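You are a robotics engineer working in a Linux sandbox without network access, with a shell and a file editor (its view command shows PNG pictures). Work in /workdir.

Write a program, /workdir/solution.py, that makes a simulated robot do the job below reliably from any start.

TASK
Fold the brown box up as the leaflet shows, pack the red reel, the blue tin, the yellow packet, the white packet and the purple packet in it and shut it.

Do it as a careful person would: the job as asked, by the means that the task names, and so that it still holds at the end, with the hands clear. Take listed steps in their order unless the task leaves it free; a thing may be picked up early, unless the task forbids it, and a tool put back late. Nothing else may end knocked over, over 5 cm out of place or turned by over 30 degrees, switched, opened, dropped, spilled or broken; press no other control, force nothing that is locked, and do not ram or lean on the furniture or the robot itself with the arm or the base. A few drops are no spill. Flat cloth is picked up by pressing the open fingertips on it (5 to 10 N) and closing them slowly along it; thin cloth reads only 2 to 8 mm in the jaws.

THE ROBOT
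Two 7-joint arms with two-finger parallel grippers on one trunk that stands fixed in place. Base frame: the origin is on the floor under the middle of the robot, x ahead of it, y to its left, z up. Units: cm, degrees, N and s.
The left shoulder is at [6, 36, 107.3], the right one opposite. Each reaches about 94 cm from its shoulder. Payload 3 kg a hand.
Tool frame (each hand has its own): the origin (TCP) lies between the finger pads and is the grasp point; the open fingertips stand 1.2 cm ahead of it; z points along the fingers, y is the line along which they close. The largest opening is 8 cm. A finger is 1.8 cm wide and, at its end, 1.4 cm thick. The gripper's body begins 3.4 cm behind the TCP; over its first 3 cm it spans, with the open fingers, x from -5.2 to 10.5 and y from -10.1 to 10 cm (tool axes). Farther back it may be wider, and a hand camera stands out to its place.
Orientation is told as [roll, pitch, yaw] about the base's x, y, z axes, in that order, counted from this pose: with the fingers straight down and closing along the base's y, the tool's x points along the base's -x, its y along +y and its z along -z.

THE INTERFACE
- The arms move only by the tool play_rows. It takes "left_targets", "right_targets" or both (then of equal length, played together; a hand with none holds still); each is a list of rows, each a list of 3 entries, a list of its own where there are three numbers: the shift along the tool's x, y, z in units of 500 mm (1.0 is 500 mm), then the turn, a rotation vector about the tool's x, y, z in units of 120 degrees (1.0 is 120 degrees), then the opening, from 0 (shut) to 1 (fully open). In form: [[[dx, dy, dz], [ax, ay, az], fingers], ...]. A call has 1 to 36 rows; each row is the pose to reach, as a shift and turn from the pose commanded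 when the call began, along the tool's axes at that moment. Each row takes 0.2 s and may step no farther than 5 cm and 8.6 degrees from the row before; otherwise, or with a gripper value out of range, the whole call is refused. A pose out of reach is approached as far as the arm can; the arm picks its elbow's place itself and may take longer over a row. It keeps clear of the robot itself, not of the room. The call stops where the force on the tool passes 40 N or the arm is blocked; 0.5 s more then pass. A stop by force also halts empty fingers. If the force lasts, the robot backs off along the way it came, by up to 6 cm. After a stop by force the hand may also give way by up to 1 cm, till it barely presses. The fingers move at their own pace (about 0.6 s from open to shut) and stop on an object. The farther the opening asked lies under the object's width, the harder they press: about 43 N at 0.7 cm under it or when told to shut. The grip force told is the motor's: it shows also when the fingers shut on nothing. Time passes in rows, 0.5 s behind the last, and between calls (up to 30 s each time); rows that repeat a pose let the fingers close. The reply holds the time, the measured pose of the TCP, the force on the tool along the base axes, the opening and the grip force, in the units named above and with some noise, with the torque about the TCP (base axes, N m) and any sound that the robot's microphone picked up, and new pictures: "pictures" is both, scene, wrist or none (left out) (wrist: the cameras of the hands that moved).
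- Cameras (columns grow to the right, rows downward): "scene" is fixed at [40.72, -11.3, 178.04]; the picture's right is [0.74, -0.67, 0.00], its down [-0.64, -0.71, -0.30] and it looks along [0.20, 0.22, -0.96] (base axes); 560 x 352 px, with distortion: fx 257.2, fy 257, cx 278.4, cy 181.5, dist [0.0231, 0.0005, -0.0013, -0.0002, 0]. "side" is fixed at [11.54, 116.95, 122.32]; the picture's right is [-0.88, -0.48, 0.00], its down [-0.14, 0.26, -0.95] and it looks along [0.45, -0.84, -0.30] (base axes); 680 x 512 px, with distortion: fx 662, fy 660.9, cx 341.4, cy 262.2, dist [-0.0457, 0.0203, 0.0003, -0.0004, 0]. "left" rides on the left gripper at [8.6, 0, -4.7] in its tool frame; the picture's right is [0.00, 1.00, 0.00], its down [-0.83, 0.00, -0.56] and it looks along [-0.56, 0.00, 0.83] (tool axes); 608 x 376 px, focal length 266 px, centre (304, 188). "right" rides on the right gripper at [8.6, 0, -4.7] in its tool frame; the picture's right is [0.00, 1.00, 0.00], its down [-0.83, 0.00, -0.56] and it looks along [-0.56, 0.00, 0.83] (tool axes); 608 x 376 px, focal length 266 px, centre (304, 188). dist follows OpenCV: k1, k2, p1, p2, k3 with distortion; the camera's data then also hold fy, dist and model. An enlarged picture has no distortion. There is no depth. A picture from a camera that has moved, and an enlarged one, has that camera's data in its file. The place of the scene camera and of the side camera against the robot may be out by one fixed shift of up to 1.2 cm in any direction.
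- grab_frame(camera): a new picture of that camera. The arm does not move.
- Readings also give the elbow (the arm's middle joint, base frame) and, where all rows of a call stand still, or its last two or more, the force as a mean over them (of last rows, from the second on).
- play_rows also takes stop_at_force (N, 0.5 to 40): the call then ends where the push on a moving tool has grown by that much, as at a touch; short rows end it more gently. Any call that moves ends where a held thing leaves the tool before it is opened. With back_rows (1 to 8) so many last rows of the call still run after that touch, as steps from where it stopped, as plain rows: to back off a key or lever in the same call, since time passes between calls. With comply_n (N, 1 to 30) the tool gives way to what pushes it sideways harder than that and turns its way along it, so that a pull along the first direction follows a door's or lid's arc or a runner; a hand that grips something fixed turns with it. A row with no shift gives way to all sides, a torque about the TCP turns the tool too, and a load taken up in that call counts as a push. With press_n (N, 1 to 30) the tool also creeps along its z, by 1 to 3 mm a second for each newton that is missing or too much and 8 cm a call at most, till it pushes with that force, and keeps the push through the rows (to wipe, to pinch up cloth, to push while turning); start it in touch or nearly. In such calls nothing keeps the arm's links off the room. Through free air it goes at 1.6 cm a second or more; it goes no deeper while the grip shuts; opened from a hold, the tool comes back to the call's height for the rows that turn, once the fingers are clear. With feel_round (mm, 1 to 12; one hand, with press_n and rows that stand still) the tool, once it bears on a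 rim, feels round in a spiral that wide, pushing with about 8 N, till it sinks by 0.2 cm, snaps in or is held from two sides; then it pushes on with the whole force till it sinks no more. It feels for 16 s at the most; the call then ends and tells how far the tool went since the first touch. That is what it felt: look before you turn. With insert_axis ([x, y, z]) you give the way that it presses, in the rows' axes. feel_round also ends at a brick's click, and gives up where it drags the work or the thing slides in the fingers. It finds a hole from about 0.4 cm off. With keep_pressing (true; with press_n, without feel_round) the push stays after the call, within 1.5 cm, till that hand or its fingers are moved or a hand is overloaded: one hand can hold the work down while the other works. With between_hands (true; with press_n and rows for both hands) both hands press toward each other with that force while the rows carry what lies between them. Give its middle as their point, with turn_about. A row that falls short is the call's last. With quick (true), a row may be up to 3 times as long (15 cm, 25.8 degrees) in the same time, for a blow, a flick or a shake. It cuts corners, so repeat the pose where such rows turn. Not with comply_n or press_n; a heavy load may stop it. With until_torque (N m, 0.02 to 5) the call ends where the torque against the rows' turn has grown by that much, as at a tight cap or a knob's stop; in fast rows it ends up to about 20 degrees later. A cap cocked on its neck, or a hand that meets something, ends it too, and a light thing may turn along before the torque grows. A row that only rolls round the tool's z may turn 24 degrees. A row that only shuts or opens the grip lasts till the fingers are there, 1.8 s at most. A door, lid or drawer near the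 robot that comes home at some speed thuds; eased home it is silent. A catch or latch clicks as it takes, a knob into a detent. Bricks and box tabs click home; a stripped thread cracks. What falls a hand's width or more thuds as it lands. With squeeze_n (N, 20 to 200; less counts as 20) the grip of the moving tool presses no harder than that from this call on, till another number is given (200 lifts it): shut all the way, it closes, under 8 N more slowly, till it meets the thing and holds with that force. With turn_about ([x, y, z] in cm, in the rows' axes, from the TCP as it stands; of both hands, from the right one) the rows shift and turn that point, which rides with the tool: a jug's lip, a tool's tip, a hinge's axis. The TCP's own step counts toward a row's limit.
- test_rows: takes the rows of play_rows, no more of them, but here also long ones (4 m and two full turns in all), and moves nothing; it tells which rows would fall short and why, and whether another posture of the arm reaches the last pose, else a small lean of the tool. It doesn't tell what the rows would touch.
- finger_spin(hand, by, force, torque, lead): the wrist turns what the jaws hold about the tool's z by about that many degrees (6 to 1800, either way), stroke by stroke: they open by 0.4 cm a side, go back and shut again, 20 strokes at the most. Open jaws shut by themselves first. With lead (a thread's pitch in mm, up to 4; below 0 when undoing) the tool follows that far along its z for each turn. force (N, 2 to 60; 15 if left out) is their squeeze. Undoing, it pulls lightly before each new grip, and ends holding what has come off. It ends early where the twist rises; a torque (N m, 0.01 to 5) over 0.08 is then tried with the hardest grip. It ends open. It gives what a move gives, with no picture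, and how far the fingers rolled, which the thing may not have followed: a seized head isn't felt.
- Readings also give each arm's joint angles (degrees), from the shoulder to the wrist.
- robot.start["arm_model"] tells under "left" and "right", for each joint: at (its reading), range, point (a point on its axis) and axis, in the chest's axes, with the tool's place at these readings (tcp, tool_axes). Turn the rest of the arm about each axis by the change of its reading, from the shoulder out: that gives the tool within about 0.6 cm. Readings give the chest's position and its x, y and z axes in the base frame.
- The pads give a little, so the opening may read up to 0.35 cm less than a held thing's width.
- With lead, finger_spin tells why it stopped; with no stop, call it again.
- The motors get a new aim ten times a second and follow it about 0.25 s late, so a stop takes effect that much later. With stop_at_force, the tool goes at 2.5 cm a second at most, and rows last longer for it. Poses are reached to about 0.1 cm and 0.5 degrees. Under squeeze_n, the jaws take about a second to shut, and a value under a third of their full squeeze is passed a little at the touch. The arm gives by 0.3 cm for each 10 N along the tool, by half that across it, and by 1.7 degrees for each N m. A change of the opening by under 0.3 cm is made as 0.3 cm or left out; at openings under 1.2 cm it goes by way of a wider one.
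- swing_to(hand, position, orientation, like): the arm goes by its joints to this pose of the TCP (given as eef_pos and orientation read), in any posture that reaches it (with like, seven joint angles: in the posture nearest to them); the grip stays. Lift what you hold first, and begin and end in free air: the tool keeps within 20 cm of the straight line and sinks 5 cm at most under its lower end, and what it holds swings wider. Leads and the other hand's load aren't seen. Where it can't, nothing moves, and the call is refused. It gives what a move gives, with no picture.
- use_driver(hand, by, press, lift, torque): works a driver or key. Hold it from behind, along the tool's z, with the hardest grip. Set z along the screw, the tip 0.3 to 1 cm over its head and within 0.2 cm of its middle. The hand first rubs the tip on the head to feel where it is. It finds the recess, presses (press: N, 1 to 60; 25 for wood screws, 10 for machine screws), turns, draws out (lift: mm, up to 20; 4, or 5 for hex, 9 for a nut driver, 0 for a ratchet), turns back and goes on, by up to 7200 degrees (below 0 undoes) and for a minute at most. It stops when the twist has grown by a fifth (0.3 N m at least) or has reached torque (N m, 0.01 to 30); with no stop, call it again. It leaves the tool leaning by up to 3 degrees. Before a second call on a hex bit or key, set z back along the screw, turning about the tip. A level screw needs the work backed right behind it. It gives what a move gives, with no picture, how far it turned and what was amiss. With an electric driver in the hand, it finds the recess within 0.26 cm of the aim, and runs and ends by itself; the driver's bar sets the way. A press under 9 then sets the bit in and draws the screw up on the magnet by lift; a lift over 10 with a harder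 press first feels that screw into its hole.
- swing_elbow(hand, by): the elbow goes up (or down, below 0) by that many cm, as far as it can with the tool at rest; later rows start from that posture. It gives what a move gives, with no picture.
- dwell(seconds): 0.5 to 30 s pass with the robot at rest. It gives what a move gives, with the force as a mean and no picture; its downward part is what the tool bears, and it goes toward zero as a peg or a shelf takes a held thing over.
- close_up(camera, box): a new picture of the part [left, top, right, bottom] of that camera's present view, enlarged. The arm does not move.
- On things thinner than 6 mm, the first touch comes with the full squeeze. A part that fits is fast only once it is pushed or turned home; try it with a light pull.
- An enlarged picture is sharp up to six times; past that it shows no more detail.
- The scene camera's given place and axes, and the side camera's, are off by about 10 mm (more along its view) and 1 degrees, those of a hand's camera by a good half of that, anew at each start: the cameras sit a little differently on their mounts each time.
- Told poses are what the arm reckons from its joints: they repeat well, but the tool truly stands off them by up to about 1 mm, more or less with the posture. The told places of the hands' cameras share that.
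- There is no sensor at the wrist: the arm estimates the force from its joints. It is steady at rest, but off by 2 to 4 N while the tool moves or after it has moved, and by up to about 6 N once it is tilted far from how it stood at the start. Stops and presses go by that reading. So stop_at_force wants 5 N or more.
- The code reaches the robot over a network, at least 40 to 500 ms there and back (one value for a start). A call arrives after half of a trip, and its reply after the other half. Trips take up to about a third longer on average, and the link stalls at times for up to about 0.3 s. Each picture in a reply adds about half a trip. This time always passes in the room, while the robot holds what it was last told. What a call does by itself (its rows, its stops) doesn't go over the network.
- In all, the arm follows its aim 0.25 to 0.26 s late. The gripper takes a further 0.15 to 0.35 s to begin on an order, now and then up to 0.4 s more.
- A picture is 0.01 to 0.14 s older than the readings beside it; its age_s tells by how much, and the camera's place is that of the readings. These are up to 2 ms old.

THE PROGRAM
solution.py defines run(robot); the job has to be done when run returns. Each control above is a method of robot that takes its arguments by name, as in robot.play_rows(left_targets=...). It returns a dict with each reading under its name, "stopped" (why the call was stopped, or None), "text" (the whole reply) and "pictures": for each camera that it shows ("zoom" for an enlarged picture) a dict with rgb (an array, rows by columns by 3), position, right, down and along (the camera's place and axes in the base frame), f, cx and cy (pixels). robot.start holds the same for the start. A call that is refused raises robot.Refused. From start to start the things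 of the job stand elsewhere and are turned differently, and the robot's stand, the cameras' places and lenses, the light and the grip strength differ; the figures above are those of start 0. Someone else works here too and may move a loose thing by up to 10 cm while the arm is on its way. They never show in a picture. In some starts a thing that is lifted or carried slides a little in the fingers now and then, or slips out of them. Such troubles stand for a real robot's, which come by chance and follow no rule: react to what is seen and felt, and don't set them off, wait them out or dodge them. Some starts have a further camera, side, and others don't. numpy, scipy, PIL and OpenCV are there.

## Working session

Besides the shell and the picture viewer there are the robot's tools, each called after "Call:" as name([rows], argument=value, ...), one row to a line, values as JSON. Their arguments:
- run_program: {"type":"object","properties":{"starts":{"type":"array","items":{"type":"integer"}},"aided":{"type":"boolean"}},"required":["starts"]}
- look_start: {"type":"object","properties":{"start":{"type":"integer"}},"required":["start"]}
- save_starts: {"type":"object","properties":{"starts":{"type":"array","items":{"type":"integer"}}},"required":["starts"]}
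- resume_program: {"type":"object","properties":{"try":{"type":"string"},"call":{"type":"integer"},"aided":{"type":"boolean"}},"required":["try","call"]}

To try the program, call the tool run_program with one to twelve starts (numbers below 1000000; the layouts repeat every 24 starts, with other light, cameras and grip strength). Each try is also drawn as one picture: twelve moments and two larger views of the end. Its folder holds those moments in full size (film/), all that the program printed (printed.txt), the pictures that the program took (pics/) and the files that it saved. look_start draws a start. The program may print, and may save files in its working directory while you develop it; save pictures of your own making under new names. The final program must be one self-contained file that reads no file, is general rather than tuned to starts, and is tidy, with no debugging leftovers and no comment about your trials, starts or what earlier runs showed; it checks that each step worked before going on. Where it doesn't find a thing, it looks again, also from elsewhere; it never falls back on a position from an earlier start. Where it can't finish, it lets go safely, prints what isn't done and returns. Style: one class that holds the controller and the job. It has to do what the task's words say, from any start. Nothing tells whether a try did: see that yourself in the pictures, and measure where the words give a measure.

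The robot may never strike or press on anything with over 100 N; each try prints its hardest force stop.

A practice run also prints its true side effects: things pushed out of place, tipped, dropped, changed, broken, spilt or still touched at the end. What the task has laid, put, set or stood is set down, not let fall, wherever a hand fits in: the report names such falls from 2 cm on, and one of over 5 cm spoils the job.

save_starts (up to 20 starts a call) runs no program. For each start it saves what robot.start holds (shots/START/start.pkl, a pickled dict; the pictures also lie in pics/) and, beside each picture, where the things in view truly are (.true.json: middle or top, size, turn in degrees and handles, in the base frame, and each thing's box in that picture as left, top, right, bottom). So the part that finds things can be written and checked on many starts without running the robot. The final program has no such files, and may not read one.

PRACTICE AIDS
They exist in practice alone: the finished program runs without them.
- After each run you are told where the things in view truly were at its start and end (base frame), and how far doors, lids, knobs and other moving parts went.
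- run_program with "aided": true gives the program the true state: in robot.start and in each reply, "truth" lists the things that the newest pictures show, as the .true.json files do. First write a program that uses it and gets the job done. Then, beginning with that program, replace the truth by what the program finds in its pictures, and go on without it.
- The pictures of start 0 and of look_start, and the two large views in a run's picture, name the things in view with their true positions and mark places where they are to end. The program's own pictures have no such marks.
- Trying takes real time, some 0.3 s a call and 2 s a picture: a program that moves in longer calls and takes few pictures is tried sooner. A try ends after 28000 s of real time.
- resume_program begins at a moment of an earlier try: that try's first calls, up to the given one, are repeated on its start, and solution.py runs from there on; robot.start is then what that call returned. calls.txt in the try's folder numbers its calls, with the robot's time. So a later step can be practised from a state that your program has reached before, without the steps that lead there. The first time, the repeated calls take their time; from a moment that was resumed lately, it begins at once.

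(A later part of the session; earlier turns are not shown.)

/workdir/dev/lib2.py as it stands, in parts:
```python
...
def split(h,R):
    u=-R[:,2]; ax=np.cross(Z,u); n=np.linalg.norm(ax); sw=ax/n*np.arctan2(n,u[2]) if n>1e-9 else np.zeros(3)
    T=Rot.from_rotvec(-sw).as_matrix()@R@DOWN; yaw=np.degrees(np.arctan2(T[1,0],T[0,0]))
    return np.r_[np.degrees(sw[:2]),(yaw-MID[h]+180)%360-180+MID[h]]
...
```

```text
truly, at the start (base frame, cm): brown box middle [61.7, -2.9, 74.1], turned -163.0 degrees; red reel middle [67.1, 24.8, 74.9], turned -155.0 degrees; brown box inside top [61.7, -3.1, 74.3], turned -163.0 degrees; blue tin middle [72.0, 38.7, 74.9], turned 89.0 degrees; yellow packet middle [77.6, 23.9, 74.9], turned -87.0 degrees; white packet middle [52.0, -45.5, 74.8], turned -110.0 degrees; purple packet middle [61.3, -59.7, 74.9], turned 172.0 degrees; brown box inner wall middle [56.7, 13.6, 74.1], turned to -0.0 degrees (shut 90.0, open 0.0); brown box wall top middle [57.5, 10.8, 74.1], turned to -0.0 degrees (shut 90.0, open 0.0); brown box front wall middle [58.4, 8.0, 74.1], turned to -0.0 degrees (shut 90.0, open 0.0); brown box left front ear middle [70.7, 11.6, 74.1], turned to -0.0 degrees (shut 90.0, open 0.0); brown box right lid wing middle [56.9, -27.8, 74.1], turned to 0.0 degrees (shut 90.0, open 0.0); brown box right back ear middle [52.7, -17.4, 74.1], turned to 0.0 degrees (shut 90.0, open 0.0); brown box right front ear middle [46.2, 4.2, 74.1], turned to -0.0 degrees (shut 90.0, open 0.0); brown box lid middle [68.1, -24.1, 74.1], turned to 0.0 degrees (shut 90.0, open 0.0); brown box back wall middle [65.0, -13.7, 74.1], turned to -0.0 degrees (shut 90.0, open 0.0)
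truly, at the end (base frame, cm): brown box middle [57.6, 2.5, 74.1], turned 180.0 degrees; red reel middle [61.9, -1.8, 75.2], turned 164.0 degrees; brown box inside top [57.6, 2.3, 74.3], turned 180.0 degrees; blue tin middle [53.1, -2.2, 75.2], turned 35.0 degrees; yellow packet middle [51.9, 5.8, 75.2], turned -91.0 degrees; white packet middle [56.4, 4.7, 75.1], turned 89.0 degrees; purple packet middle [63.0, 5.7, 75.2], turned -90.0 degrees; brown box wall top middle [57.7, 10.8, 79.5], turned to 88.4 degrees (shut 90.0, open 0.0); brown box lid flap middle [57.7, 10.0, 77.4], turned to 87.8 degrees (shut 90.0, open 0.0); brown box front wall middle [57.7, 11.2, 76.8], turned to 89.5 degrees (shut 90.0, open 0.0); brown box inner wall middle [57.7, 10.4, 76.9], turned to 90.8 degrees (shut 90.0, open 0.0); brown box left front ear middle [64.9, 10.8, 76.8], turned to 89.6 degrees (shut 90.0, open 0.0); brown box right front ear middle [50.5, 10.8, 76.8], turned to 89.6 degrees (shut 90.0, open 0.0); brown box lid middle [57.6, 1.8, 79.5], turned to 91.9 degrees (shut 90.0, open 0.0); brown box left lid wing middle [67.1, 2.1, 77.5], turned to 95.9 degrees (shut 90.0, open 0.0); brown box left side middle [67.8, 2.4, 76.8], turned to 90.1 degrees (shut 90.0, open 0.0)
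truly, parts that move: brown box inner wall turns from 90 (shut) to 0 (open) degrees: -0 at the start, -0 to 109.5 on the way, 90.8 at the end; brown box wall top turns from 90 (shut) to 0 (open) degrees: -0 at the start, -0 to 98.5 on the way, 88.4 at the end; brown box front wall turns from 90 (shut) to 0 (open) degrees: -0 at the start, -0.6 to 90.7 on the way, 89.5 at the end; brown box left front ear turns from 90 (shut) to 0 (open) degrees: -0 at the start, -25.1 to 146.4 on the way, 89.6 at the end; brown box right lid wing turns from 90 (shut) to 0 (open) degrees: 0 at the start, 0 to 158.7 on the way, 93.4 at the end; brown box right back ear turns from 90 (shut) to 0 (open) degrees: 0 at the start, -23.8 to 162.9 on the way, 90.6 at the end; brown box right front ear turns from 90 (shut) to 0 (open) degrees: -0 at the start, -23.8 to 145.8 on the way, 89.6 at the end; brown box lid turns from 90 (shut) to 0 (open) degrees: 0 at the start, -1.7 to 91.9 on the way, 91.9 at the end
The box is folded, packed and shut.

start 210: the program ran to its end; ended at 1290 s after 525 calls; force stops 0; side effects: none; picture: runs/085_start210/film.png
truly, at the start (base frame, cm): brown box middle [62.7, -2.3, 74.1], turned 174.0 degrees; red reel middle [55.1, 31.9, 74.9], turned 101.0 degrees; brown box inside top [62.7, -2.5, 74.3], turned 174.0 degrees; blue tin middle [82.2, 17.6, 74.9], turned 138.0 degrees; yellow packet middle [85.5, 4.8, 74.9], turned -98.0 degrees; white packet middle [63.7, -46.1, 74.8], turned -78.0 degrees; purple packet middle [74.8, -43.0, 74.9], turned 38.0 degrees; brown box lid flap middle [59.4, -34.6, 74.1], turned to 0.0 degrees (shut 90.0, open 0.0); brown box lid middle [60.4, -24.3, 74.1], turned to 0.0 degrees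 (shut 90.0, open 0.0); brown box right front ear middle [51.1, 10.2, 74.1], turned to -0.0 degrees (shut 90.0, open 0.0); brown box right lid wing middle [48.7, -23.4, 74.1], turned to 0.0 degrees (shut 90.0, open 0.0); brown box inner wall middle [64.4, 14.9, 74.1], turned to -0.0 degrees (shut 90.0, open 0.0); brown box left lid wing middle [72.1, -25.8, 74.1], turned to 0.0 degrees (shut 90.0, open 0.0); brown box wall top middle [64.1, 12.0, 74.1], turned to -0.0 degrees (shut 90.0, open 0.0); brown box front wall middle [63.8, 9.0, 74.1], turned to -0.0 degrees (shut 90.0, open 0.0); brown box back wall middle [61.5, -13.6, 74.1], turned to -0.0 degrees (shut 90.0, open 0.0)
truly, at the end (base frame, cm): brown box middle [57.3, 2.9, 74.1], turned -180.0 degrees; red reel middle [61.4, -1.8, 75.2], turned 62.0 degrees; brown box inside top [57.3, 2.7, 74.3], turned -180.0 degrees; blue tin middle [52.8, -1.9, 75.2], turned 98.0 degrees; yellow packet middle [51.7, 6.0, 75.2], turned -90.0 degrees; white packet middle [56.1, 4.9, 75.1], turned 90.0 degrees; purple packet middle [62.6, 6.2, 75.2], turned 91.0 degrees; brown box wall top middle [57.3, 11.2, 79.5], turned to 88.4 degrees (shut 90.0, open 0.0); brown box lid flap middle [57.3, 10.4, 77.3], turned to 87.5 degrees (shut 90.0, open 0.0); brown box front wall middle [57.3, 11.5, 76.8], turned to 89.5 degrees (shut 90.0, open 0.0); brown box inner wall middle [57.3, 10.8, 76.9], turned to 90.8 degrees (shut 90.0, open 0.0); brown box left front ear middle [64.5, 11.3, 76.8], turned to 89.6 degrees (shut 90.0, open 0.0); brown box right front ear middle [50.1, 11.1, 76.8], turned to 89.6 degrees (shut 90.0, open 0.0); brown box lid middle [57.3, 2.2, 79.5], turned to 92.2 degrees (shut 90.0, open 0.0); brown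 box left lid wing middle [66.8, 2.6, 77.4], turned to 96.1 degrees (shut 90.0, open 0.0); brown box left side middle [67.5, 2.9, 76.8], turned to 90.4 degrees (shut 90.0, open 0.0)
truly, parts that move: brown box lid flap turns from 90 (shut) to 0 (open) degrees: 0 at the start, 0 to 135.7 on the way, 87.5 at the end; brown box lid turns from 90 (shut) to 0 (open) degrees: 0 at the start, -1.7 to 92.2 on the way, 92.2 at the end; brown box right front ear turns from 90 (shut) to 0 (open) degrees: -0 at the start, -24.6 to 142.1 on the way, 89.6 at the end; brown box right lid wing turns from 90 (shut) to 0 (open) degrees: 0 at the start, 0 to 160.5 on the way, 94.4 at the end; brown box inner wall turns from 90 (shut) to 0 (open) degrees: -0 at the start, -0 to 106 on the way, 90.8 at the end; brown box left lid wing turns from 90 (shut) to 0 (open) degrees: 0 at the start, 0 to 163.2 on the way, 96.1 at the end; brown box wall top turns from 90 (shut) to 0 (open) degrees: -0 at the start, -0 to 98.4 on the way, 88.4 at the end; brown box front wall turns from 90 (shut) to 0 (open) degrees: -0 at the start, -0.6 to 90.6 on the way, 89.5 at the end
The box is folded, packed and shut.

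start 211: the program ran to its end; ended at 1235 s after 486 calls; force stops 1, the hardest at 40 N; side effects: none; picture: runs/085_start211/film.png
truly, at the start (base frame, cm): brown box middle [68.7, 11.1, 74.1], turned -173.0 degrees; red reel middle [78.9, 48.0, 74.9], turned -12.0 degrees; brown box inside top [68.7, 11.0, 74.3], turned -173.0 degrees; blue tin middle [56.1, 37.2, 74.9], turned 103.0 degrees; yellow packet middle [76.1, 37.1, 74.9], turned -162.0 degrees; white packet middle [64.5, -31.8, 74.8], turned 27.0 degrees; purple packet middle [76.2, -37.1, 74.9], turned 115.0 degrees; brown box lid flap middle [72.4, -21.1, 74.1], turned to 0.0 degrees (shut 90.0, open 0.0); brown box right lid wing middle [59.6, -12.5, 74.1], turned to 0.0 degrees (shut 90.0, open 0.0); brown box lid middle [71.2, -10.9, 74.1], turned to 0.0 degrees (shut 90.0, open 0.0); brown box right front ear middle [54.7, 20.8, 74.1], turned to -0.0 degrees (shut 90.0, open 0.0); brown box left lid wing middle [83.0, -9.9, 74.1], turned to 0.0 degrees (shut 90.0, open 0.0); brown box right back ear middle [57.3, -1.5, 74.1], turned to 0.0 degrees (shut 90.0, open 0.0); brown box back wall middle [70.0, -0.1, 74.1], turned to -0.0 degrees (shut 90.0, open 0.0); brown box inner wall middle [66.7, 28.3, 74.1], turned to -0.0 degrees (shut 90.0, open 0.0); brown box wall top middle [67.1, 25.3, 74.1], turned to -0.0 degrees (shut 90.0, open 0.0)
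truly, at the end (base frame, cm): brown box middle [57.6, 2.7, 74.1], turned 180.0 degrees; red reel middle [61.8, -1.8, 75.2], turned -22.0 degrees; brown box inside top [57.6, 2.5, 74.3], turned 180.0 degrees; blue tin middle [53.1, -2.1, 75.2], turned 59.0 degrees; yellow packet middle [52.0, 5.5, 75.2], turned 90.0 degrees; white packet middle [56.5, 4.5, 75.1], turned 91.0 degrees; purple packet middle [62.9, 5.7, 75.2], turned 90.0 degrees; brown box wall top middle [57.6, 11.1, 79.5], turned to 87.4 degrees (shut 90.0, open 0.0); brown box lid flap middle [57.6, 10.2, 77.4], turned to 87.9 degrees (shut 90.0, open 0.0); brown box front wall middle [57.6, 11.4, 76.8], turned to 89.5 degrees (shut 90.0, open 0.0); brown box inner wall middle [57.6, 10.7, 76.9], turned to 91.8 degrees (shut 90.0, open 0.0); brown box left front ear middle [64.8, 11.0, 76.8], turned to 89.6 degrees (shut 90.0, open 0.0); brown box right front ear middle [50.4, 11.1, 76.8], turned to 89.6 degrees (shut 90.0, open 0.0); brown box lid middle [57.6, 2.0, 79.5], turned to 91.8 degrees (shut 90.0, open 0.0); brown box left lid wing middle [67.1, 2.3, 77.5], turned to 95.7 degrees (shut 90.0, open 0.0); brown box left side middle [67.7, 2.7, 76.8], turned to 90.2 degrees (shut 90.0, open 0.0)
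truly, parts that move: brown box lid flap turns from 90 (shut) to 0 (open) degrees: 0 at the start, 0 to 135.2 on the way, 87.9 at the end; brown box right lid wing turns from 90 (shut) to 0 (open) degrees: 0 at the start, 0 to 160.9 on the way, 94.6 at the end; brown box lid turns from 90 (shut) to 0 (open) degrees: 0 at the start, -1.6 to 91.8 on the way, 91.8 at the end; brown box right front ear turns from 90 (shut) to 0 (open) degrees: -0 at the start, -24.4 to 145.6 on the way, 89.6 at the end; brown box left lid wing turns from 90 (shut) to 0 (open) degrees: 0 at the start, 0 to 162.6 on the way, 95.7 at the end; brown box right back ear turns from 90 (shut) to 0 (open) degrees: 0 at the start, -24.3 to 161 on the way, 90.1 at the end; brown box back wall turns from 90 (shut) to 0 (open) degrees: -0 at the start, -0 to 90.6 on the way, 87.5 at the end; brown box inner wall turns from 90 (shut) to 0 (open) degrees: -0 at the start, -0 to 109.4 on the way, 91.8 at the end
The box is folded, packed and shut.
```

```bash
cd /workdir && cp solution.py dev/good085.py && ls runs/085_start200 runs/085_start200/film && cat runs/085_start200/printed.txt
```

```text
runs/085_start200:
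calls.txt
film
film.png
pics
printed.txt
solution.py

runs/085_start200/film:
00_0s.png
01_56s.png
02_132s.png
03_203s.png
04_305s.png
05_416s.png
06_620s.png
07_720s.png
08_816s.png
09_901s.png
10_1160s.png
11_1197s.png
The box is folded, packed and shut.
```

View /workdir/runs/085_start201/film.png

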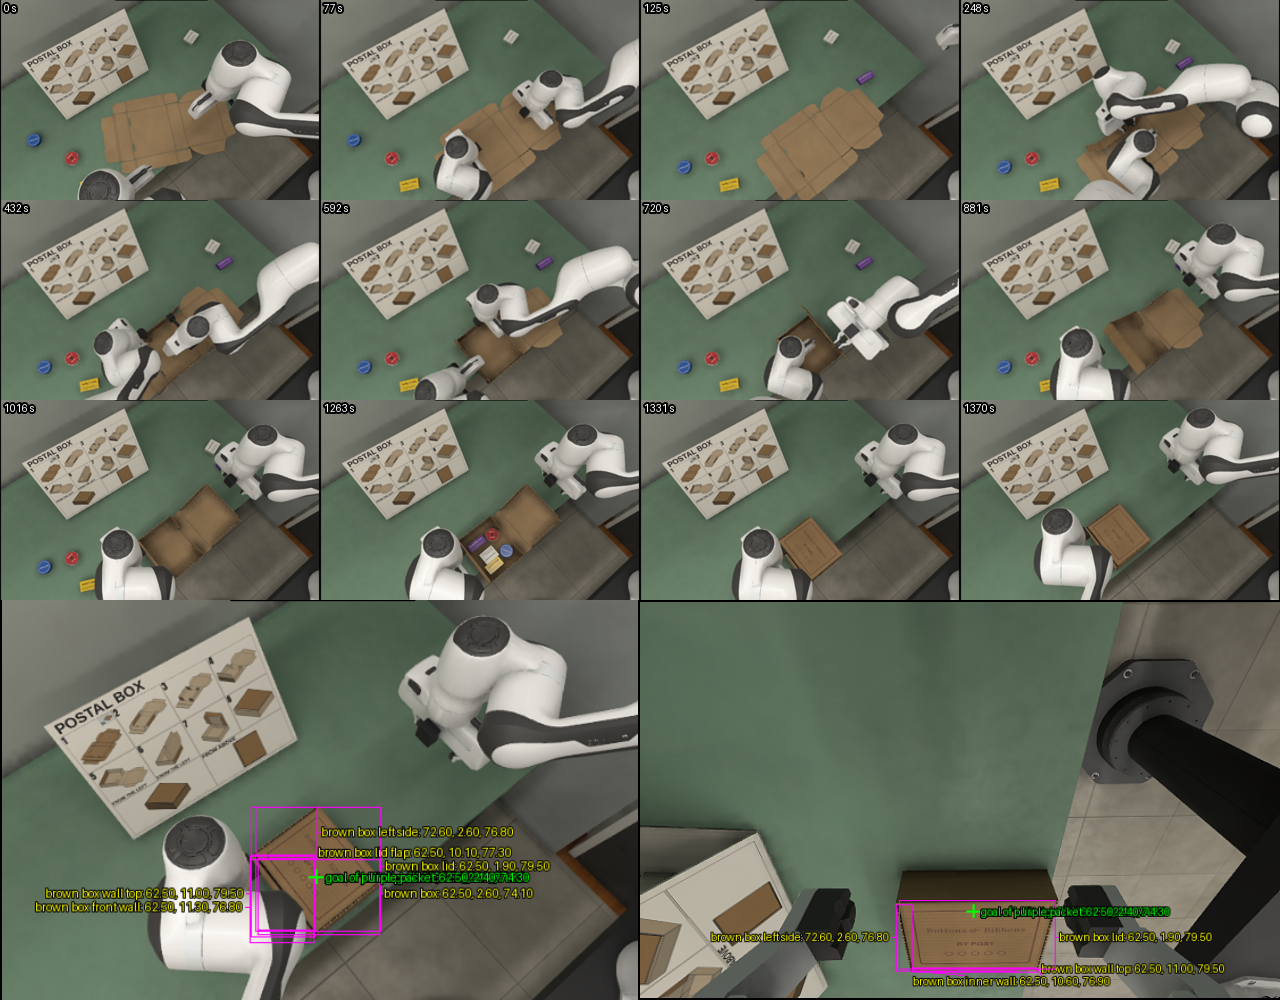

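```bash
cd /workdir && cat > dev/ends.py <<'E'
import sys,glob
from PIL import Image,ImageDraw
run=sys.argv[1]
ds=sorted(glob.glob(f'runs/{run}_start*'))
W,H=400,252
sheet=Image.new('RGB',(W*4,H*((len(ds)+3)//4)))
for i,d in enumerate(ds):
    f=sorted(glob.glob(d+'/film/*.png'))[-1]
    im=Image.open(f).convert('RGB').resize((W,H))
    ImageDraw.Draw(im).text((4,4),d.split('start')[1],fill=(255,255,0))
    sheet.paste(im,(i%4*W,i//4*H))
sheet.save(f'dev/ends{run}.png')
E
python3 dev/ends.py 085; for s in 201 203 205 211; do echo == $s; grep -n -i "force\|stop" runs/085_start$s/calls.txt | grep -v stop_at_force | head -5; done; head -5 runs/085_start201/calls.txt | cut -c1-200
```

```text
== 201
== 203
== 205
== 211
1 4.0 s play_rows
2 8.7 s swing_to
3 9.1 s grab_frame
4 9.4 s grab_frame
5 9.6 s grab_frame
```

View /workdir/dev/ends085.png

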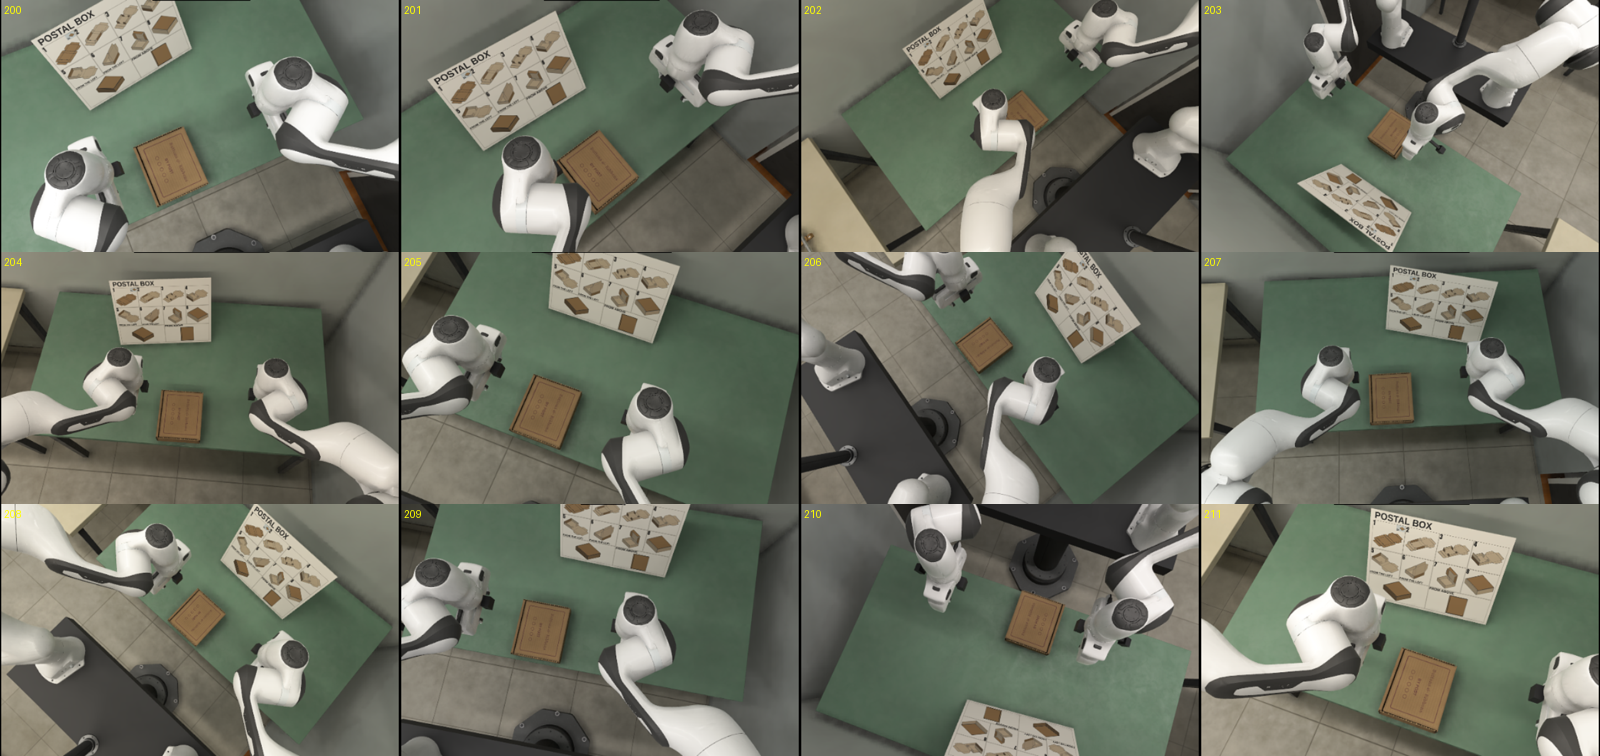

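Call:
run_program(starts=[212,213,214,215,216,217,218,219,220,221,222,223])

```text
start 212: the program ran to its end; ended at 1295 s after 513 calls; force stops 1, the hardest at 40 N; side effects: none; picture: runs/086_start212/film.png
truly, at the start (base frame, cm): brown box middle [66.7, 13.3, 74.1], turned 167.0 degrees; red reel middle [63.2, 48.9, 74.9], turned 116.0 degrees; brown box inside top [66.7, 13.2, 74.3], turned 167.0 degrees; blue tin middle [89.3, 33.4, 74.9], turned -5.0 degrees; yellow packet middle [73.2, 39.0, 74.9], turned 140.0 degrees; white packet middle [59.9, -29.2, 74.8], turned -32.0 degrees; purple packet middle [74.8, -35.4, 74.9], turned -86.0 degrees; brown box right front ear middle [56.9, 27.2, 74.1], turned to -0.0 degrees (shut 90.0, open 0.0); brown box right lid wing middle [50.1, -5.8, 74.1], turned to 0.0 degrees (shut 90.0, open 0.0); brown box inner wall middle [70.7, 30.1, 74.1], turned to -0.0 degrees (shut 90.0, open 0.0); brown box wall top middle [70.0, 27.2, 74.1], turned to -0.0 degrees (shut 90.0, open 0.0); brown box right back ear middle [51.7, 5.3, 74.1], turned to 0.0 degrees (shut 90.0, open 0.0); brown box lid middle [61.6, -8.2, 74.1], turned to 0.0 degrees (shut 90.0, open 0.0); brown box front wall middle [69.4, 24.3, 74.1], turned to -0.0 degrees (shut 90.0, open 0.0); brown box lid flap middle [59.2, -18.3, 74.1], turned to 0.0 degrees (shut 90.0, open 0.0); brown box right side middle [54.3, 16.3, 74.1], turned to 0.0 degrees (shut 90.0, open 0.0)
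truly, at the end (base frame, cm): brown box middle [57.4, 2.8, 74.1], turned 179.0 degrees; red reel middle [61.4, -2.0, 75.2], turned 75.0 degrees; brown box inside top [57.4, 2.6, 74.3], turned 179.0 degrees; blue tin middle [52.9, -2.2, 75.2], turned -47.0 degrees; yellow packet middle [51.9, 5.8, 75.2], turned 90.0 degrees; white packet middle [56.3, 4.7, 75.1], turned 90.0 degrees; purple packet middle [62.8, 5.8, 75.2], turned -91.0 degrees; brown box wall top middle [57.5, 11.1, 79.5], turned to 87.8 degrees (shut 90.0, open 0.0); brown box lid flap middle [57.4, 10.3, 77.4], turned to 87.8 degrees (shut 90.0, open 0.0); brown box front wall middle [57.5, 11.5, 76.8], turned to 89.5 degrees (shut 90.0, open 0.0); brown box inner wall middle [57.5, 10.8, 76.9], turned to 91.5 degrees (shut 90.0, open 0.0); brown box left front ear middle [64.7, 11.1, 76.8], turned to 89.6 degrees (shut 90.0, open 0.0); brown box right front ear middle [50.3, 11.2, 76.8], turned to 89.6 degrees (shut 90.0, open 0.0); brown box lid middle [57.4, 2.1, 79.5], turned to 91.9 degrees (shut 90.0, open 0.0); brown box left lid wing middle [66.9, 2.3, 77.5], turned to 95.2 degrees (shut 90.0, open 0.0); brown box left side middle [67.5, 2.7, 76.8], turned to 89.9 degrees (shut 90.0, open 0.0)
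truly, parts that move: brown box right front ear turns from 90 (shut) to 0 (open) degrees: -0 at the start, -21.8 to 143.4 on the way, 89.6 at the end; brown box right lid wing turns from 90 (shut) to 0 (open) degrees: 0 at the start, 0 to 160.5 on the way, 94.3 at the end; brown box inner wall turns from 90 (shut) to 0 (open) degrees: -0 at the start, -0 to 108.5 on the way, 91.5 at the end; brown box wall top turns from 90 (shut) to 0 (open) degrees: -0 at the start, -0 to 97.7 on the way, 87.8 at the end; brown box right back ear turns from 90 (shut) to 0 (open) degrees: 0 at the start, -21.8 to 162.3 on the way, 90.1 at the end; brown box lid turns from 90 (shut) to 0 (open) degrees: 0 at the start, -2.6 to 91.9 on the way, 91.9 at the end; brown box front wall turns from 90 (shut) to 0 (open) degrees: -0 at the start, -0.5 to 90.5 on the way, 89.5 at the end; brown box lid flap turns from 90 (shut) to 0 (open) degrees: 0 at the start, 0 to 136.5 on the way, 87.8 at the end
The box is folded, packed and shut.

start 213: the program ran to its end; ended at 1414 s after 521 calls; force stops 1, the hardest at 41 N; side effects: none; picture: runs/086_start213/film.png
truly, at the start (base frame, cm): brown box middle [67.0, -5.5, 74.1], turned 163.0 degrees; red reel middle [54.6, 26.5, 74.9], turned 51.0 degrees; brown box inside top [66.9, -5.7, 74.3], turned 163.0 degrees; blue tin middle [64.4, 41.1, 74.9], turned -53.0 degrees; yellow packet middle [71.1, 26.5, 74.9], turned 125.0 degrees; white packet middle [87.9, -49.8, 74.8], turned 175.0 degrees; purple packet middle [85.3, -36.7, 74.9], turned -93.0 degrees; brown box right front ear middle [57.9, 8.9, 74.1], turned to -0.0 degrees (shut 90.0, open 0.0); brown box lid middle [60.7, -26.8, 74.1], turned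 to 0.0 degrees (shut 90.0, open 0.0); brown box inner wall middle [71.9, 11.0, 74.1], turned to -0.0 degrees (shut 90.0, open 0.0); brown box lid flap middle [57.7, -36.7, 74.1], turned to 0.0 degrees (shut 90.0, open 0.0); brown box right lid wing middle [49.3, -23.7, 74.1], turned to 0.0 degrees (shut 90.0, open 0.0); brown box wall top middle [71.1, 8.2, 74.1], turned to -0.0 degrees (shut 90.0, open 0.0); brown box back wall middle [63.8, -16.4, 74.1], turned to -0.0 degrees (shut 90.0, open 0.0); brown box left lid wing middle [71.9, -30.4, 74.1], turned to 0.0 degrees (shut 90.0, open 0.0); brown box front wall middle [70.2, 5.3, 74.1], turned to -0.0 degrees (shut 90.0, open 0.0)
truly, at the end (base frame, cm): brown box middle [57.6, 2.8, 74.1], turned 180.0 degrees; red reel middle [61.7, -1.9, 75.2], turned 11.0 degrees; brown box inside top [57.6, 2.6, 74.3], turned 180.0 degrees; blue tin middle [53.3, -1.8, 75.2], turned -97.0 degrees; yellow packet middle [52.1, 5.9, 75.2], turned 91.0 degrees; white packet middle [56.5, 4.6, 75.1], turned -89.0 degrees; purple packet middle [63.0, 5.9, 75.2], turned -89.0 degrees; brown box wall top middle [57.7, 11.1, 79.5], turned to 88.2 degrees (shut 90.0, open 0.0); brown box lid flap middle [57.7, 10.3, 77.4], turned to 87.8 degrees (shut 90.0, open 0.0); brown box front wall middle [57.7, 11.5, 76.8], turned to 89.5 degrees (shut 90.0, open 0.0); brown box inner wall middle [57.7, 10.8, 76.9], turned to 91.0 degrees (shut 90.0, open 0.0); brown box left front ear middle [64.9, 11.1, 76.8], turned to 89.6 degrees (shut 90.0, open 0.0); brown box right front ear middle [50.5, 11.2, 76.7], turned to 89.6 degrees (shut 90.0, open 0.0); brown box lid middle [57.6, 2.1, 79.5], turned to 91.9 degrees (shut 90.0, open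 0.0); brown box left lid wing middle [67.1, 2.4, 77.5], turned to 95.4 degrees (shut 90.0, open 0.0); brown box left side middle [67.8, 2.7, 76.8], turned to 90.2 degrees (shut 90.0, open 0.0)
truly, parts that move: brown box right front ear turns from 90 (shut) to 0 (open) degrees: -0 at the start, -24.2 to 143.2 on the way, 89.6 at the end; brown box lid turns from 90 (shut) to 0 (open) degrees: 0 at the start, -1.6 to 91.9 on the way, 91.9 at the end; brown box inner wall turns from 90 (shut) to 0 (open) degrees: -0 at the start, -0.1 to 109.4 on the way, 91 at the end; brown box lid flap turns from 90 (shut) to 0 (open) degrees: 0 at the start, 0 to 134.5 on the way, 87.8 at the end; brown box right lid wing turns from 90 (shut) to 0 (open) degrees: 0 at the start, 0 to 163 on the way, 96.1 at the end; brown box wall top turns from 90 (shut) to 0 (open) degrees: -0 at the start, -0.1 to 97.8 on the way, 88.2 at the end; brown box back wall turns from 90 (shut) to 0 (open) degrees: -0 at the start, -0 to 90.7 on the way, 87.9 at the end; brown box left lid wing turns from 90 (shut) to 0 (open) degrees: 0 at the start, 0 to 161.8 on the way, 95.4 at the end
The box is folded, packed and shut.

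start 214: the program ran to its end; ended at 1329 s after 530 calls; force stops 0; side effects: none; picture: runs/086_start214/film.png
truly, at the start (base frame, cm): brown box middle [67.5, -12.2, 74.1], turned -168.0 degrees; red reel middle [77.7, 18.5, 74.9], turned 175.0 degrees; brown box inside top [67.6, -12.4, 74.3], turned -168.0 degrees; blue tin middle [62.8, 26.7, 74.9], turned 33.0 degrees; yellow packet middle [87.2, 18.4, 74.9], turned 137.0 degrees; white packet middle [60.9, -56.9, 74.8], turned -155.0 degrees; purple packet middle [90.9, -61.5, 74.9], turned 32.0 degrees; brown box inner wall middle [64.0, 4.6, 74.1], turned to -0.0 degrees (shut 90.0, open 0.0); brown box right back ear middle [57.3, -25.9, 74.1], turned to 0.0 degrees (shut 90.0, open 0.0); brown box wall top middle [64.6, 1.8, 74.1], turned to -0.0 degrees (shut 90.0, open 0.0); brown box right lid wing middle [60.7, -36.6, 74.1], turned to 0.0 degrees (shut 90.0, open 0.0); brown box front wall middle [65.2, -1.1, 74.1], turned to -0.0 degrees (shut 90.0, open 0.0); brown box right side middle [55.0, -14.9, 74.1], turned to 0.0 degrees (shut 90.0, open 0.0); brown box right front ear middle [52.7, -3.9, 74.1], turned to -0.0 degrees (shut 90.0, open 0.0); brown box left front ear middle [77.8, 1.4, 74.1], turned to -0.0 degrees (shut 90.0, open 0.0); brown box back wall middle [69.9, -23.3, 74.1], turned to -0.0 degrees (shut 90.0, open 0.0)
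truly, at the end (base frame, cm): brown box middle [62.4, 2.7, 74.1], turned -179.0 degrees; red reel middle [66.9, -1.7, 75.2], turned 136.0 degrees; brown box inside top [62.5, 2.5, 74.3], turned -179.0 degrees; blue tin middle [58.1, -2.0, 75.2], turned -12.0 degrees; yellow packet middle [56.9, 5.6, 75.2], turned 92.0 degrees; white packet middle [61.4, 4.6, 75.1], turned -89.0 degrees; purple packet middle [67.7, 5.8, 75.2], turned -89.0 degrees; brown box wall top middle [62.4, 11.1, 79.5], turned to 88.4 degrees (shut 90.0, open 0.0); brown box lid flap middle [62.4, 10.2, 77.4], turned to 87.9 degrees (shut 90.0, open 0.0); brown box front wall middle [62.4, 11.4, 76.8], turned to 89.5 degrees (shut 90.0, open 0.0); brown box inner wall middle [62.4, 10.7, 76.9], turned to 90.8 degrees (shut 90.0, open 0.0); brown box left front ear middle [69.6, 11.1, 76.8], turned to 89.6 degrees (shut 90.0, open 0.0); brown box right front ear middle [55.2, 11.0, 76.8], turned to 89.6 degrees (shut 90.0, open 0.0); brown box lid middle [62.5, 2.0, 79.5], turned to 91.7 degrees (shut 90.0, open 0.0); brown box left lid wing middle [71.9, 2.5, 77.5], turned to 96.2 degrees (shut 90.0, open 0.0); brown box left side middle [72.6, 2.8, 76.8], turned to 90.4 degrees (shut 90.0, open 0.0)
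truly, parts that move: brown box inner wall turns from 90 (shut) to 0 (open) degrees: -0 at the start, -0 to 107.1 on the way, 90.8 at the end; brown box right back ear turns from 90 (shut) to 0 (open) degrees: 0 at the start, -23.9 to 161.5 on the way, 89.6 at the end; brown box wall top turns from 90 (shut) to 0 (open) degrees: -0 at the start, -0 to 98 on the way, 88.4 at the end; brown box right lid wing turns from 90 (shut) to 0 (open) degrees: 0 at the start, 0 to 162.3 on the way, 95.4 at the end; brown box front wall turns from 90 (shut) to 0 (open) degrees: -0 at the start, -0 to 90.8 on the way, 89.5 at the end; brown box right side turns from 90 (shut) to 0 (open) degrees: 0 at the start, 0 to 144.9 on the way, 90.8 at the end; brown box right front ear turns from 90 (shut) to 0 (open) degrees: -0 at the start, -23.9 to 143.6 on the way, 89.6 at the end; brown box left front ear turns from 90 (shut) to 0 (open) degrees: -0 at the start, -25.1 to 143.9 on the way, 89.6 at the end
The box is folded, packed and shut.

start 215: the program ran to its end; ended at 1235 s after 486 calls; force stops 0; side effects: none; picture: runs/086_start215/film.png
truly, at the start (base frame, cm): brown box middle [61.7, -8.8, 74.1], turned -172.0 degrees; red reel middle [67.3, 26.2, 74.9], turned 8.0 degrees; brown box inside top [61.7, -9.0, 74.3], turned -172.0 degrees; blue tin middle [57.7, 16.1, 74.9], turned 78.0 degrees; yellow packet middle [79.2, 10.1, 74.9], turned -65.0 degrees; white packet middle [54.3, -53.6, 74.8], turned -151.0 degrees; purple packet middle [82.5, -48.5, 74.9], turned 34.0 degrees; brown box inner wall middle [59.3, 8.2, 74.1], turned to -0.0 degrees (shut 90.0, open 0.0); brown box right back ear middle [50.5, -21.7, 74.1], turned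 to 0.0 degrees (shut 90.0, open 0.0); brown box wall top middle [59.7, 5.3, 74.1], turned to -0.0 degrees (shut 90.0, open 0.0); brown box front wall middle [60.1, 2.4, 74.1], turned to -0.0 degrees (shut 90.0, open 0.0); brown box right lid wing middle [53.1, -32.7, 74.1], turned to 0.0 degrees (shut 90.0, open 0.0); brown box right front ear middle [47.4, 0.6, 74.1], turned to -0.0 degrees (shut 90.0, open 0.0); brown box right side middle [49.0, -10.6, 74.1], turned to 0.0 degrees (shut 90.0, open 0.0); brown box back wall middle [63.2, -20.1, 74.1], turned to -0.0 degrees (shut 90.0, open 0.0); brown box lid middle [64.7, -30.8, 74.1], turned to 0.0 degrees (shut 90.0, open 0.0)
truly, at the end (base frame, cm): brown box middle [57.7, 2.8, 74.1], turned -179.0 degrees; red reel middle [61.8, -1.7, 75.2], turned -31.0 degrees; brown box inside top [57.7, 2.6, 74.3], turned -179.0 degrees; blue tin middle [53.2, -2.1, 75.2], turned 34.0 degrees; yellow packet middle [52.0, 5.8, 75.2], turned -89.0 degrees; white packet middle [56.5, 4.7, 75.1], turned -89.0 degrees; purple packet middle [62.9, 5.9, 75.2], turned 91.0 degrees; brown box wall top middle [57.6, 11.1, 79.5], turned to 87.7 degrees (shut 90.0, open 0.0); brown box lid flap middle [57.7, 10.3, 77.3], turned to 87.7 degrees (shut 90.0, open 0.0); brown box front wall middle [57.6, 11.5, 76.8], turned to 89.5 degrees (shut 90.0, open 0.0); brown box inner wall middle [57.7, 10.8, 76.9], turned to 91.6 degrees (shut 90.0, open 0.0); brown box left front ear middle [64.9, 11.2, 76.8], turned to 89.6 degrees (shut 90.0, open 0.0); brown box right front ear middle [50.4, 11.0, 76.8], turned to 89.6 degrees (shut 90.0, open 0.0); brown box lid middle [57.7, 2.1, 79.5], turned to 92.0 degrees (shut 90.0, open 0.0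); brown box left lid wing middle [67.2, 2.5, 77.4], turned to 95.7 degrees (shut 90.0, open 0.0); brown box left side middle [67.9, 2.9, 76.8], turned to 90.1 degrees (shut 90.0, open 0.0)
truly, parts that move: brown box inner wall turns from 90 (shut) to 0 (open) degrees: -0 at the start, -0 to 109.6 on the way, 91.6 at the end; brown box right back ear turns from 90 (shut) to 0 (open) degrees: 0 at the start, -23.9 to 161.5 on the way, 90.1 at the end; brown box wall top turns from 90 (shut) to 0 (open) degrees: -0 at the start, -0 to 98.2 on the way, 87.7 at the end; brown box front wall turns from 90 (shut) to 0 (open) degrees: -0 at the start, -0 to 90.5 on the way, 89.5 at the end; brown box right lid wing turns from 90 (shut) to 0 (open) degrees: 0 at the start, 0 to 161.2 on the way, 94.8 at the end; brown box right front ear turns from 90 (shut) to 0 (open) degrees: -0 at the start, -23.9 to 143.5 on the way, 89.6 at the end; brown box right side turns from 90 (shut) to 0 (open) degrees: 0 at the start, 0 to 144.9 on the way, 90.3 at the end; brown box back wall turns from 90 (shut) to 0 (open) degrees: -0 at the start, -0 to 90.6 on the way, 87.7 at the end
The box is folded, packed and shut.

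start 216: the program ran to its end; ended at 1367 s after 555 calls; force stops 1, the hardest at 40 N; side effects: none; picture: runs/086_start216/film.png
truly, at the start (base frame, cm): brown box middle [69.6, 10.2, 74.1], turned 175.0 degrees; red reel middle [62.9, 38.2, 74.9], turned 107.0 degrees; brown box inside top [69.6, 10.0, 74.3], turned 175.0 degrees; blue tin middle [69.4, 46.7, 74.9], turned -63.0 degrees; yellow packet middle [90.2, 44.9, 74.9], turned -4.0 degrees; white packet middle [72.2, -33.8, 74.8], turned 98.0 degrees; purple packet middle [60.4, -32.3, 74.9], turned 20.0 degrees; brown box right lid wing middle [56.0, -11.2, 74.1], turned to 0.0 degrees (shut 90.0, open 0.0); brown box right back ear middle [55.9, 0.0, 74.1], turned to 0.0 degrees (shut 90.0, open 0.0); brown box lid middle [67.7, -11.9, 74.1], turned to 0.0 degrees (shut 90.0, open 0.0); brown box right side middle [56.8, 11.3, 74.1], turned to 0.0 degrees (shut 90.0, open 0.0); brown box back wall middle [68.6, -1.1, 74.1], turned to -0.0 degrees (shut 90.0, open 0.0); brown box lid flap middle [66.8, -22.2, 74.1], turned to 0.0 degrees (shut 90.0, open 0.0); brown box right front ear middle [57.8, 22.5, 74.1], turned to -0.0 degrees (shut 90.0, open 0.0); brown box left lid wing middle [79.4, -13.2, 74.1], turned to 0.0 degrees (shut 90.0, open 0.0); brown box left back ear middle [81.4, -2.1, 74.1], turned to 0.0 degrees (shut 90.0, open 0.0)
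truly, at the end (base frame, cm): brown box middle [57.4, 2.6, 74.1], turned -180.0 degrees; red reel middle [61.6, -1.9, 75.2], turned 81.0 degrees; brown box inside top [57.4, 2.4, 74.3], turned -180.0 degrees; blue tin middle [52.9, -2.1, 75.2], turned -101.0 degrees; yellow packet middle [51.7, 5.7, 75.2], turned -89.0 degrees; white packet middle [56.1, 4.6, 75.1], turned 91.0 degrees; purple packet middle [62.7, 5.7, 75.2], turned 92.0 degrees; brown box wall top middle [57.4, 11.0, 79.5], turned to 88.0 degrees (shut 90.0, open 0.0); brown box lid flap middle [57.4, 10.1, 77.4], turned to 87.8 degrees (shut 90.0, open 0.0); brown box front wall middle [57.4, 11.3, 76.8], turned to 89.5 degrees (shut 90.0, open 0.0); brown box inner wall middle [57.4, 10.6, 76.9], turned to 91.2 degrees (shut 90.0, open 0.0); brown box left front ear middle [64.6, 11.0, 76.8], turned to 89.6 degrees (shut 90.0, open 0.0); brown box right front ear middle [50.2, 10.9, 76.8], turned to 89.6 degrees (shut 90.0, open 0.0); brown box lid middle [57.4, 1.9, 79.5], turned to 91.8 degrees (shut 90.0, open 0.0); brown box left lid wing middle [66.9, 2.3, 77.5], turned to 96.3 degrees (shut 90.0, open 0.0); brown box left side middle [67.6, 2.7, 76.8], turned to 90.4 degrees (shut 90.0, open 0.0)
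truly, parts that move: brown box right lid wing turns from 90 (shut) to 0 (open) degrees: 0 at the start, 0 to 161.4 on the way, 95 at the end; brown box right back ear turns from 90 (shut) to 0 (open) degrees: 0 at the start, -23.9 to 160.1 on the way, 89.9 at the end; brown box lid turns from 90 (shut) to 0 (open) degrees: 0 at the start, -1.7 to 91.8 on the way, 91.8 at the end; brown box right side turns from 90 (shut) to 0 (open) degrees: 0 at the start, 0 to 144.9 on the way, 90.5 at the end; brown box back wall turns from 90 (shut) to 0 (open) degrees: -0 at the start, -0 to 90.6 on the way, 87.7 at the end; brown box lid flap turns from 90 (shut) to 0 (open) degrees: 0 at the start, 0 to 135.7 on the way, 87.8 at the end; brown box right front ear turns from 90 (shut) to 0 (open) degrees: -0 at the start, -23.9 to 143.4 on the way, 89.6 at the end; brown box left lid wing turns from 90 (shut) to 0 (open) degrees: 0 at the start, 0 to 163.7 on the way, 96.3 at the end
The box is folded, packed and shut.

start 217: the program ran to its end; ended at 1294 s after 468 calls; force stops 0; side effects: none; picture: runs/086_start217/film.png
truly, at the start (base frame, cm): brown box middle [69.3, -9.7, 74.1], turned -171.0 degrees; red reel middle [74.8, 30.7, 74.9], turned -60.0 degrees; brown box inside top [69.3, -9.8, 74.3], turned -171.0 degrees; blue tin middle [56.8, 18.5, 74.9], turned 160.0 degrees; yellow packet middle [74.1, 18.7, 74.9], turned 111.0 degrees; white packet middle [60.7, -52.4, 74.8], turned 4.0 degrees; purple packet middle [78.6, -60.8, 74.9], turned 29.0 degrees; brown box right back ear middle [58.4, -22.8, 74.1], turned to 0.0 degrees (shut 90.0, open 0.0); brown box right lid wing middle [61.2, -33.7, 74.1], turned to 0.0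 degrees (shut 90.0, open 0.0); brown box inner wall middle [66.7, 7.4, 74.1], turned to -0.0 degrees (shut 90.0, open 0.0); brown box right side middle [56.7, -11.6, 74.1], turned to 0.0 degrees (shut 90.0, open 0.0); brown box wall top middle [67.1, 4.5, 74.1], turned to -0.0 degrees (shut 90.0, open 0.0); brown box front wall middle [67.6, 1.5, 74.1], turned to -0.0 degrees (shut 90.0, open 0.0); brown box back wall middle [71.1, -20.9, 74.1], turned to -0.0 degrees (shut 90.0, open 0.0); brown box lid middle [72.7, -31.5, 74.1], turned to 0.0 degrees (shut 90.0, open 0.0); brown box left front ear middle [80.2, 3.4, 74.1], turned to -0.0 degrees (shut 90.0, open 0.0)
truly, at the end (base frame, cm): brown box middle [62.4, 2.8, 74.1], turned -179.0 degrees; red reel middle [66.7, -1.8, 75.2], turned -100.0 degrees; brown box inside top [62.4, 2.6, 74.3], turned -179.0 degrees; blue tin middle [57.9, -2.2, 75.2], turned 116.0 degrees; yellow packet middle [56.8, 5.6, 75.2], turned 91.0 degrees; white packet middle [61.2, 4.6, 75.1], turned 91.0 degrees; purple packet middle [67.5, 5.9, 75.2], turned 92.0 degrees; brown box wall top middle [62.3, 11.1, 79.5], turned to 86.9 degrees (shut 90.0, open 0.0); brown box lid flap middle [62.3, 10.3, 77.4], turned to 87.8 degrees (shut 90.0, open 0.0); brown box front wall middle [62.3, 11.5, 76.8], turned to 89.5 degrees (shut 90.0, open 0.0); brown box inner wall middle [62.3, 10.8, 76.9], turned to 92.3 degrees (shut 90.0, open 0.0); brown box left front ear middle [69.5, 11.2, 76.8], turned to 89.6 degrees (shut 90.0, open 0.0); brown box right front ear middle [55.1, 11.1, 76.8], turned to 89.6 degrees (shut 90.0, open 0.0); brown box lid middle [62.4, 2.1, 79.5], turned to 91.9 degrees (shut 90.0, open 0.0); brown box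 left lid wing middle [71.9, 2.5, 77.5], turned to 95.6 degrees (shut 90.0, open 0.0); brown box left side middle [72.5, 2.9, 76.8], turned to 90.1 degrees (shut 90.0, open 0.0)
truly, parts that move: brown box right back ear turns from 90 (shut) to 0 (open) degrees: 0 at the start, -23.8 to 162.4 on the way, 89.7 at the end; brown box right lid wing turns from 90 (shut) to 0 (open) degrees: 0 at the start, 0 to 159.3 on the way, 94.1 at the end; brown box inner wall turns from 90 (shut) to 0 (open) degrees: -0 at the start, -0 to 109.6 on the way, 92.3 at the end; brown box right side turns from 90 (shut) to 0 (open) degrees: 0 at the start, 0 to 144.8 on the way, 90.9 at the end; brown box wall top turns from 90 (shut) to 0 (open) degrees: -0 at the start, -0.1 to 98.5 on the way, 86.9 at the end; brown box front wall turns from 90 (shut) to 0 (open) degrees: -0 at the start, -0 to 90.6 on the way, 89.5 at the end; brown box back wall turns from 90 (shut) to 0 (open) degrees: -0 at the start, -0.1 to 90.6 on the way, 87.8 at the end; brown box lid turns from 90 (shut) to 0 (open) degrees: 0 at the start, -1.6 to 91.9 on the way, 91.9 at the end
The box is folded, packed and shut.

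start 218: the program ran to its end; ended at 1234 s after 495 calls; force stops 2, the hardest at 43 N; side effects: none; picture: runs/086_start218/film.png
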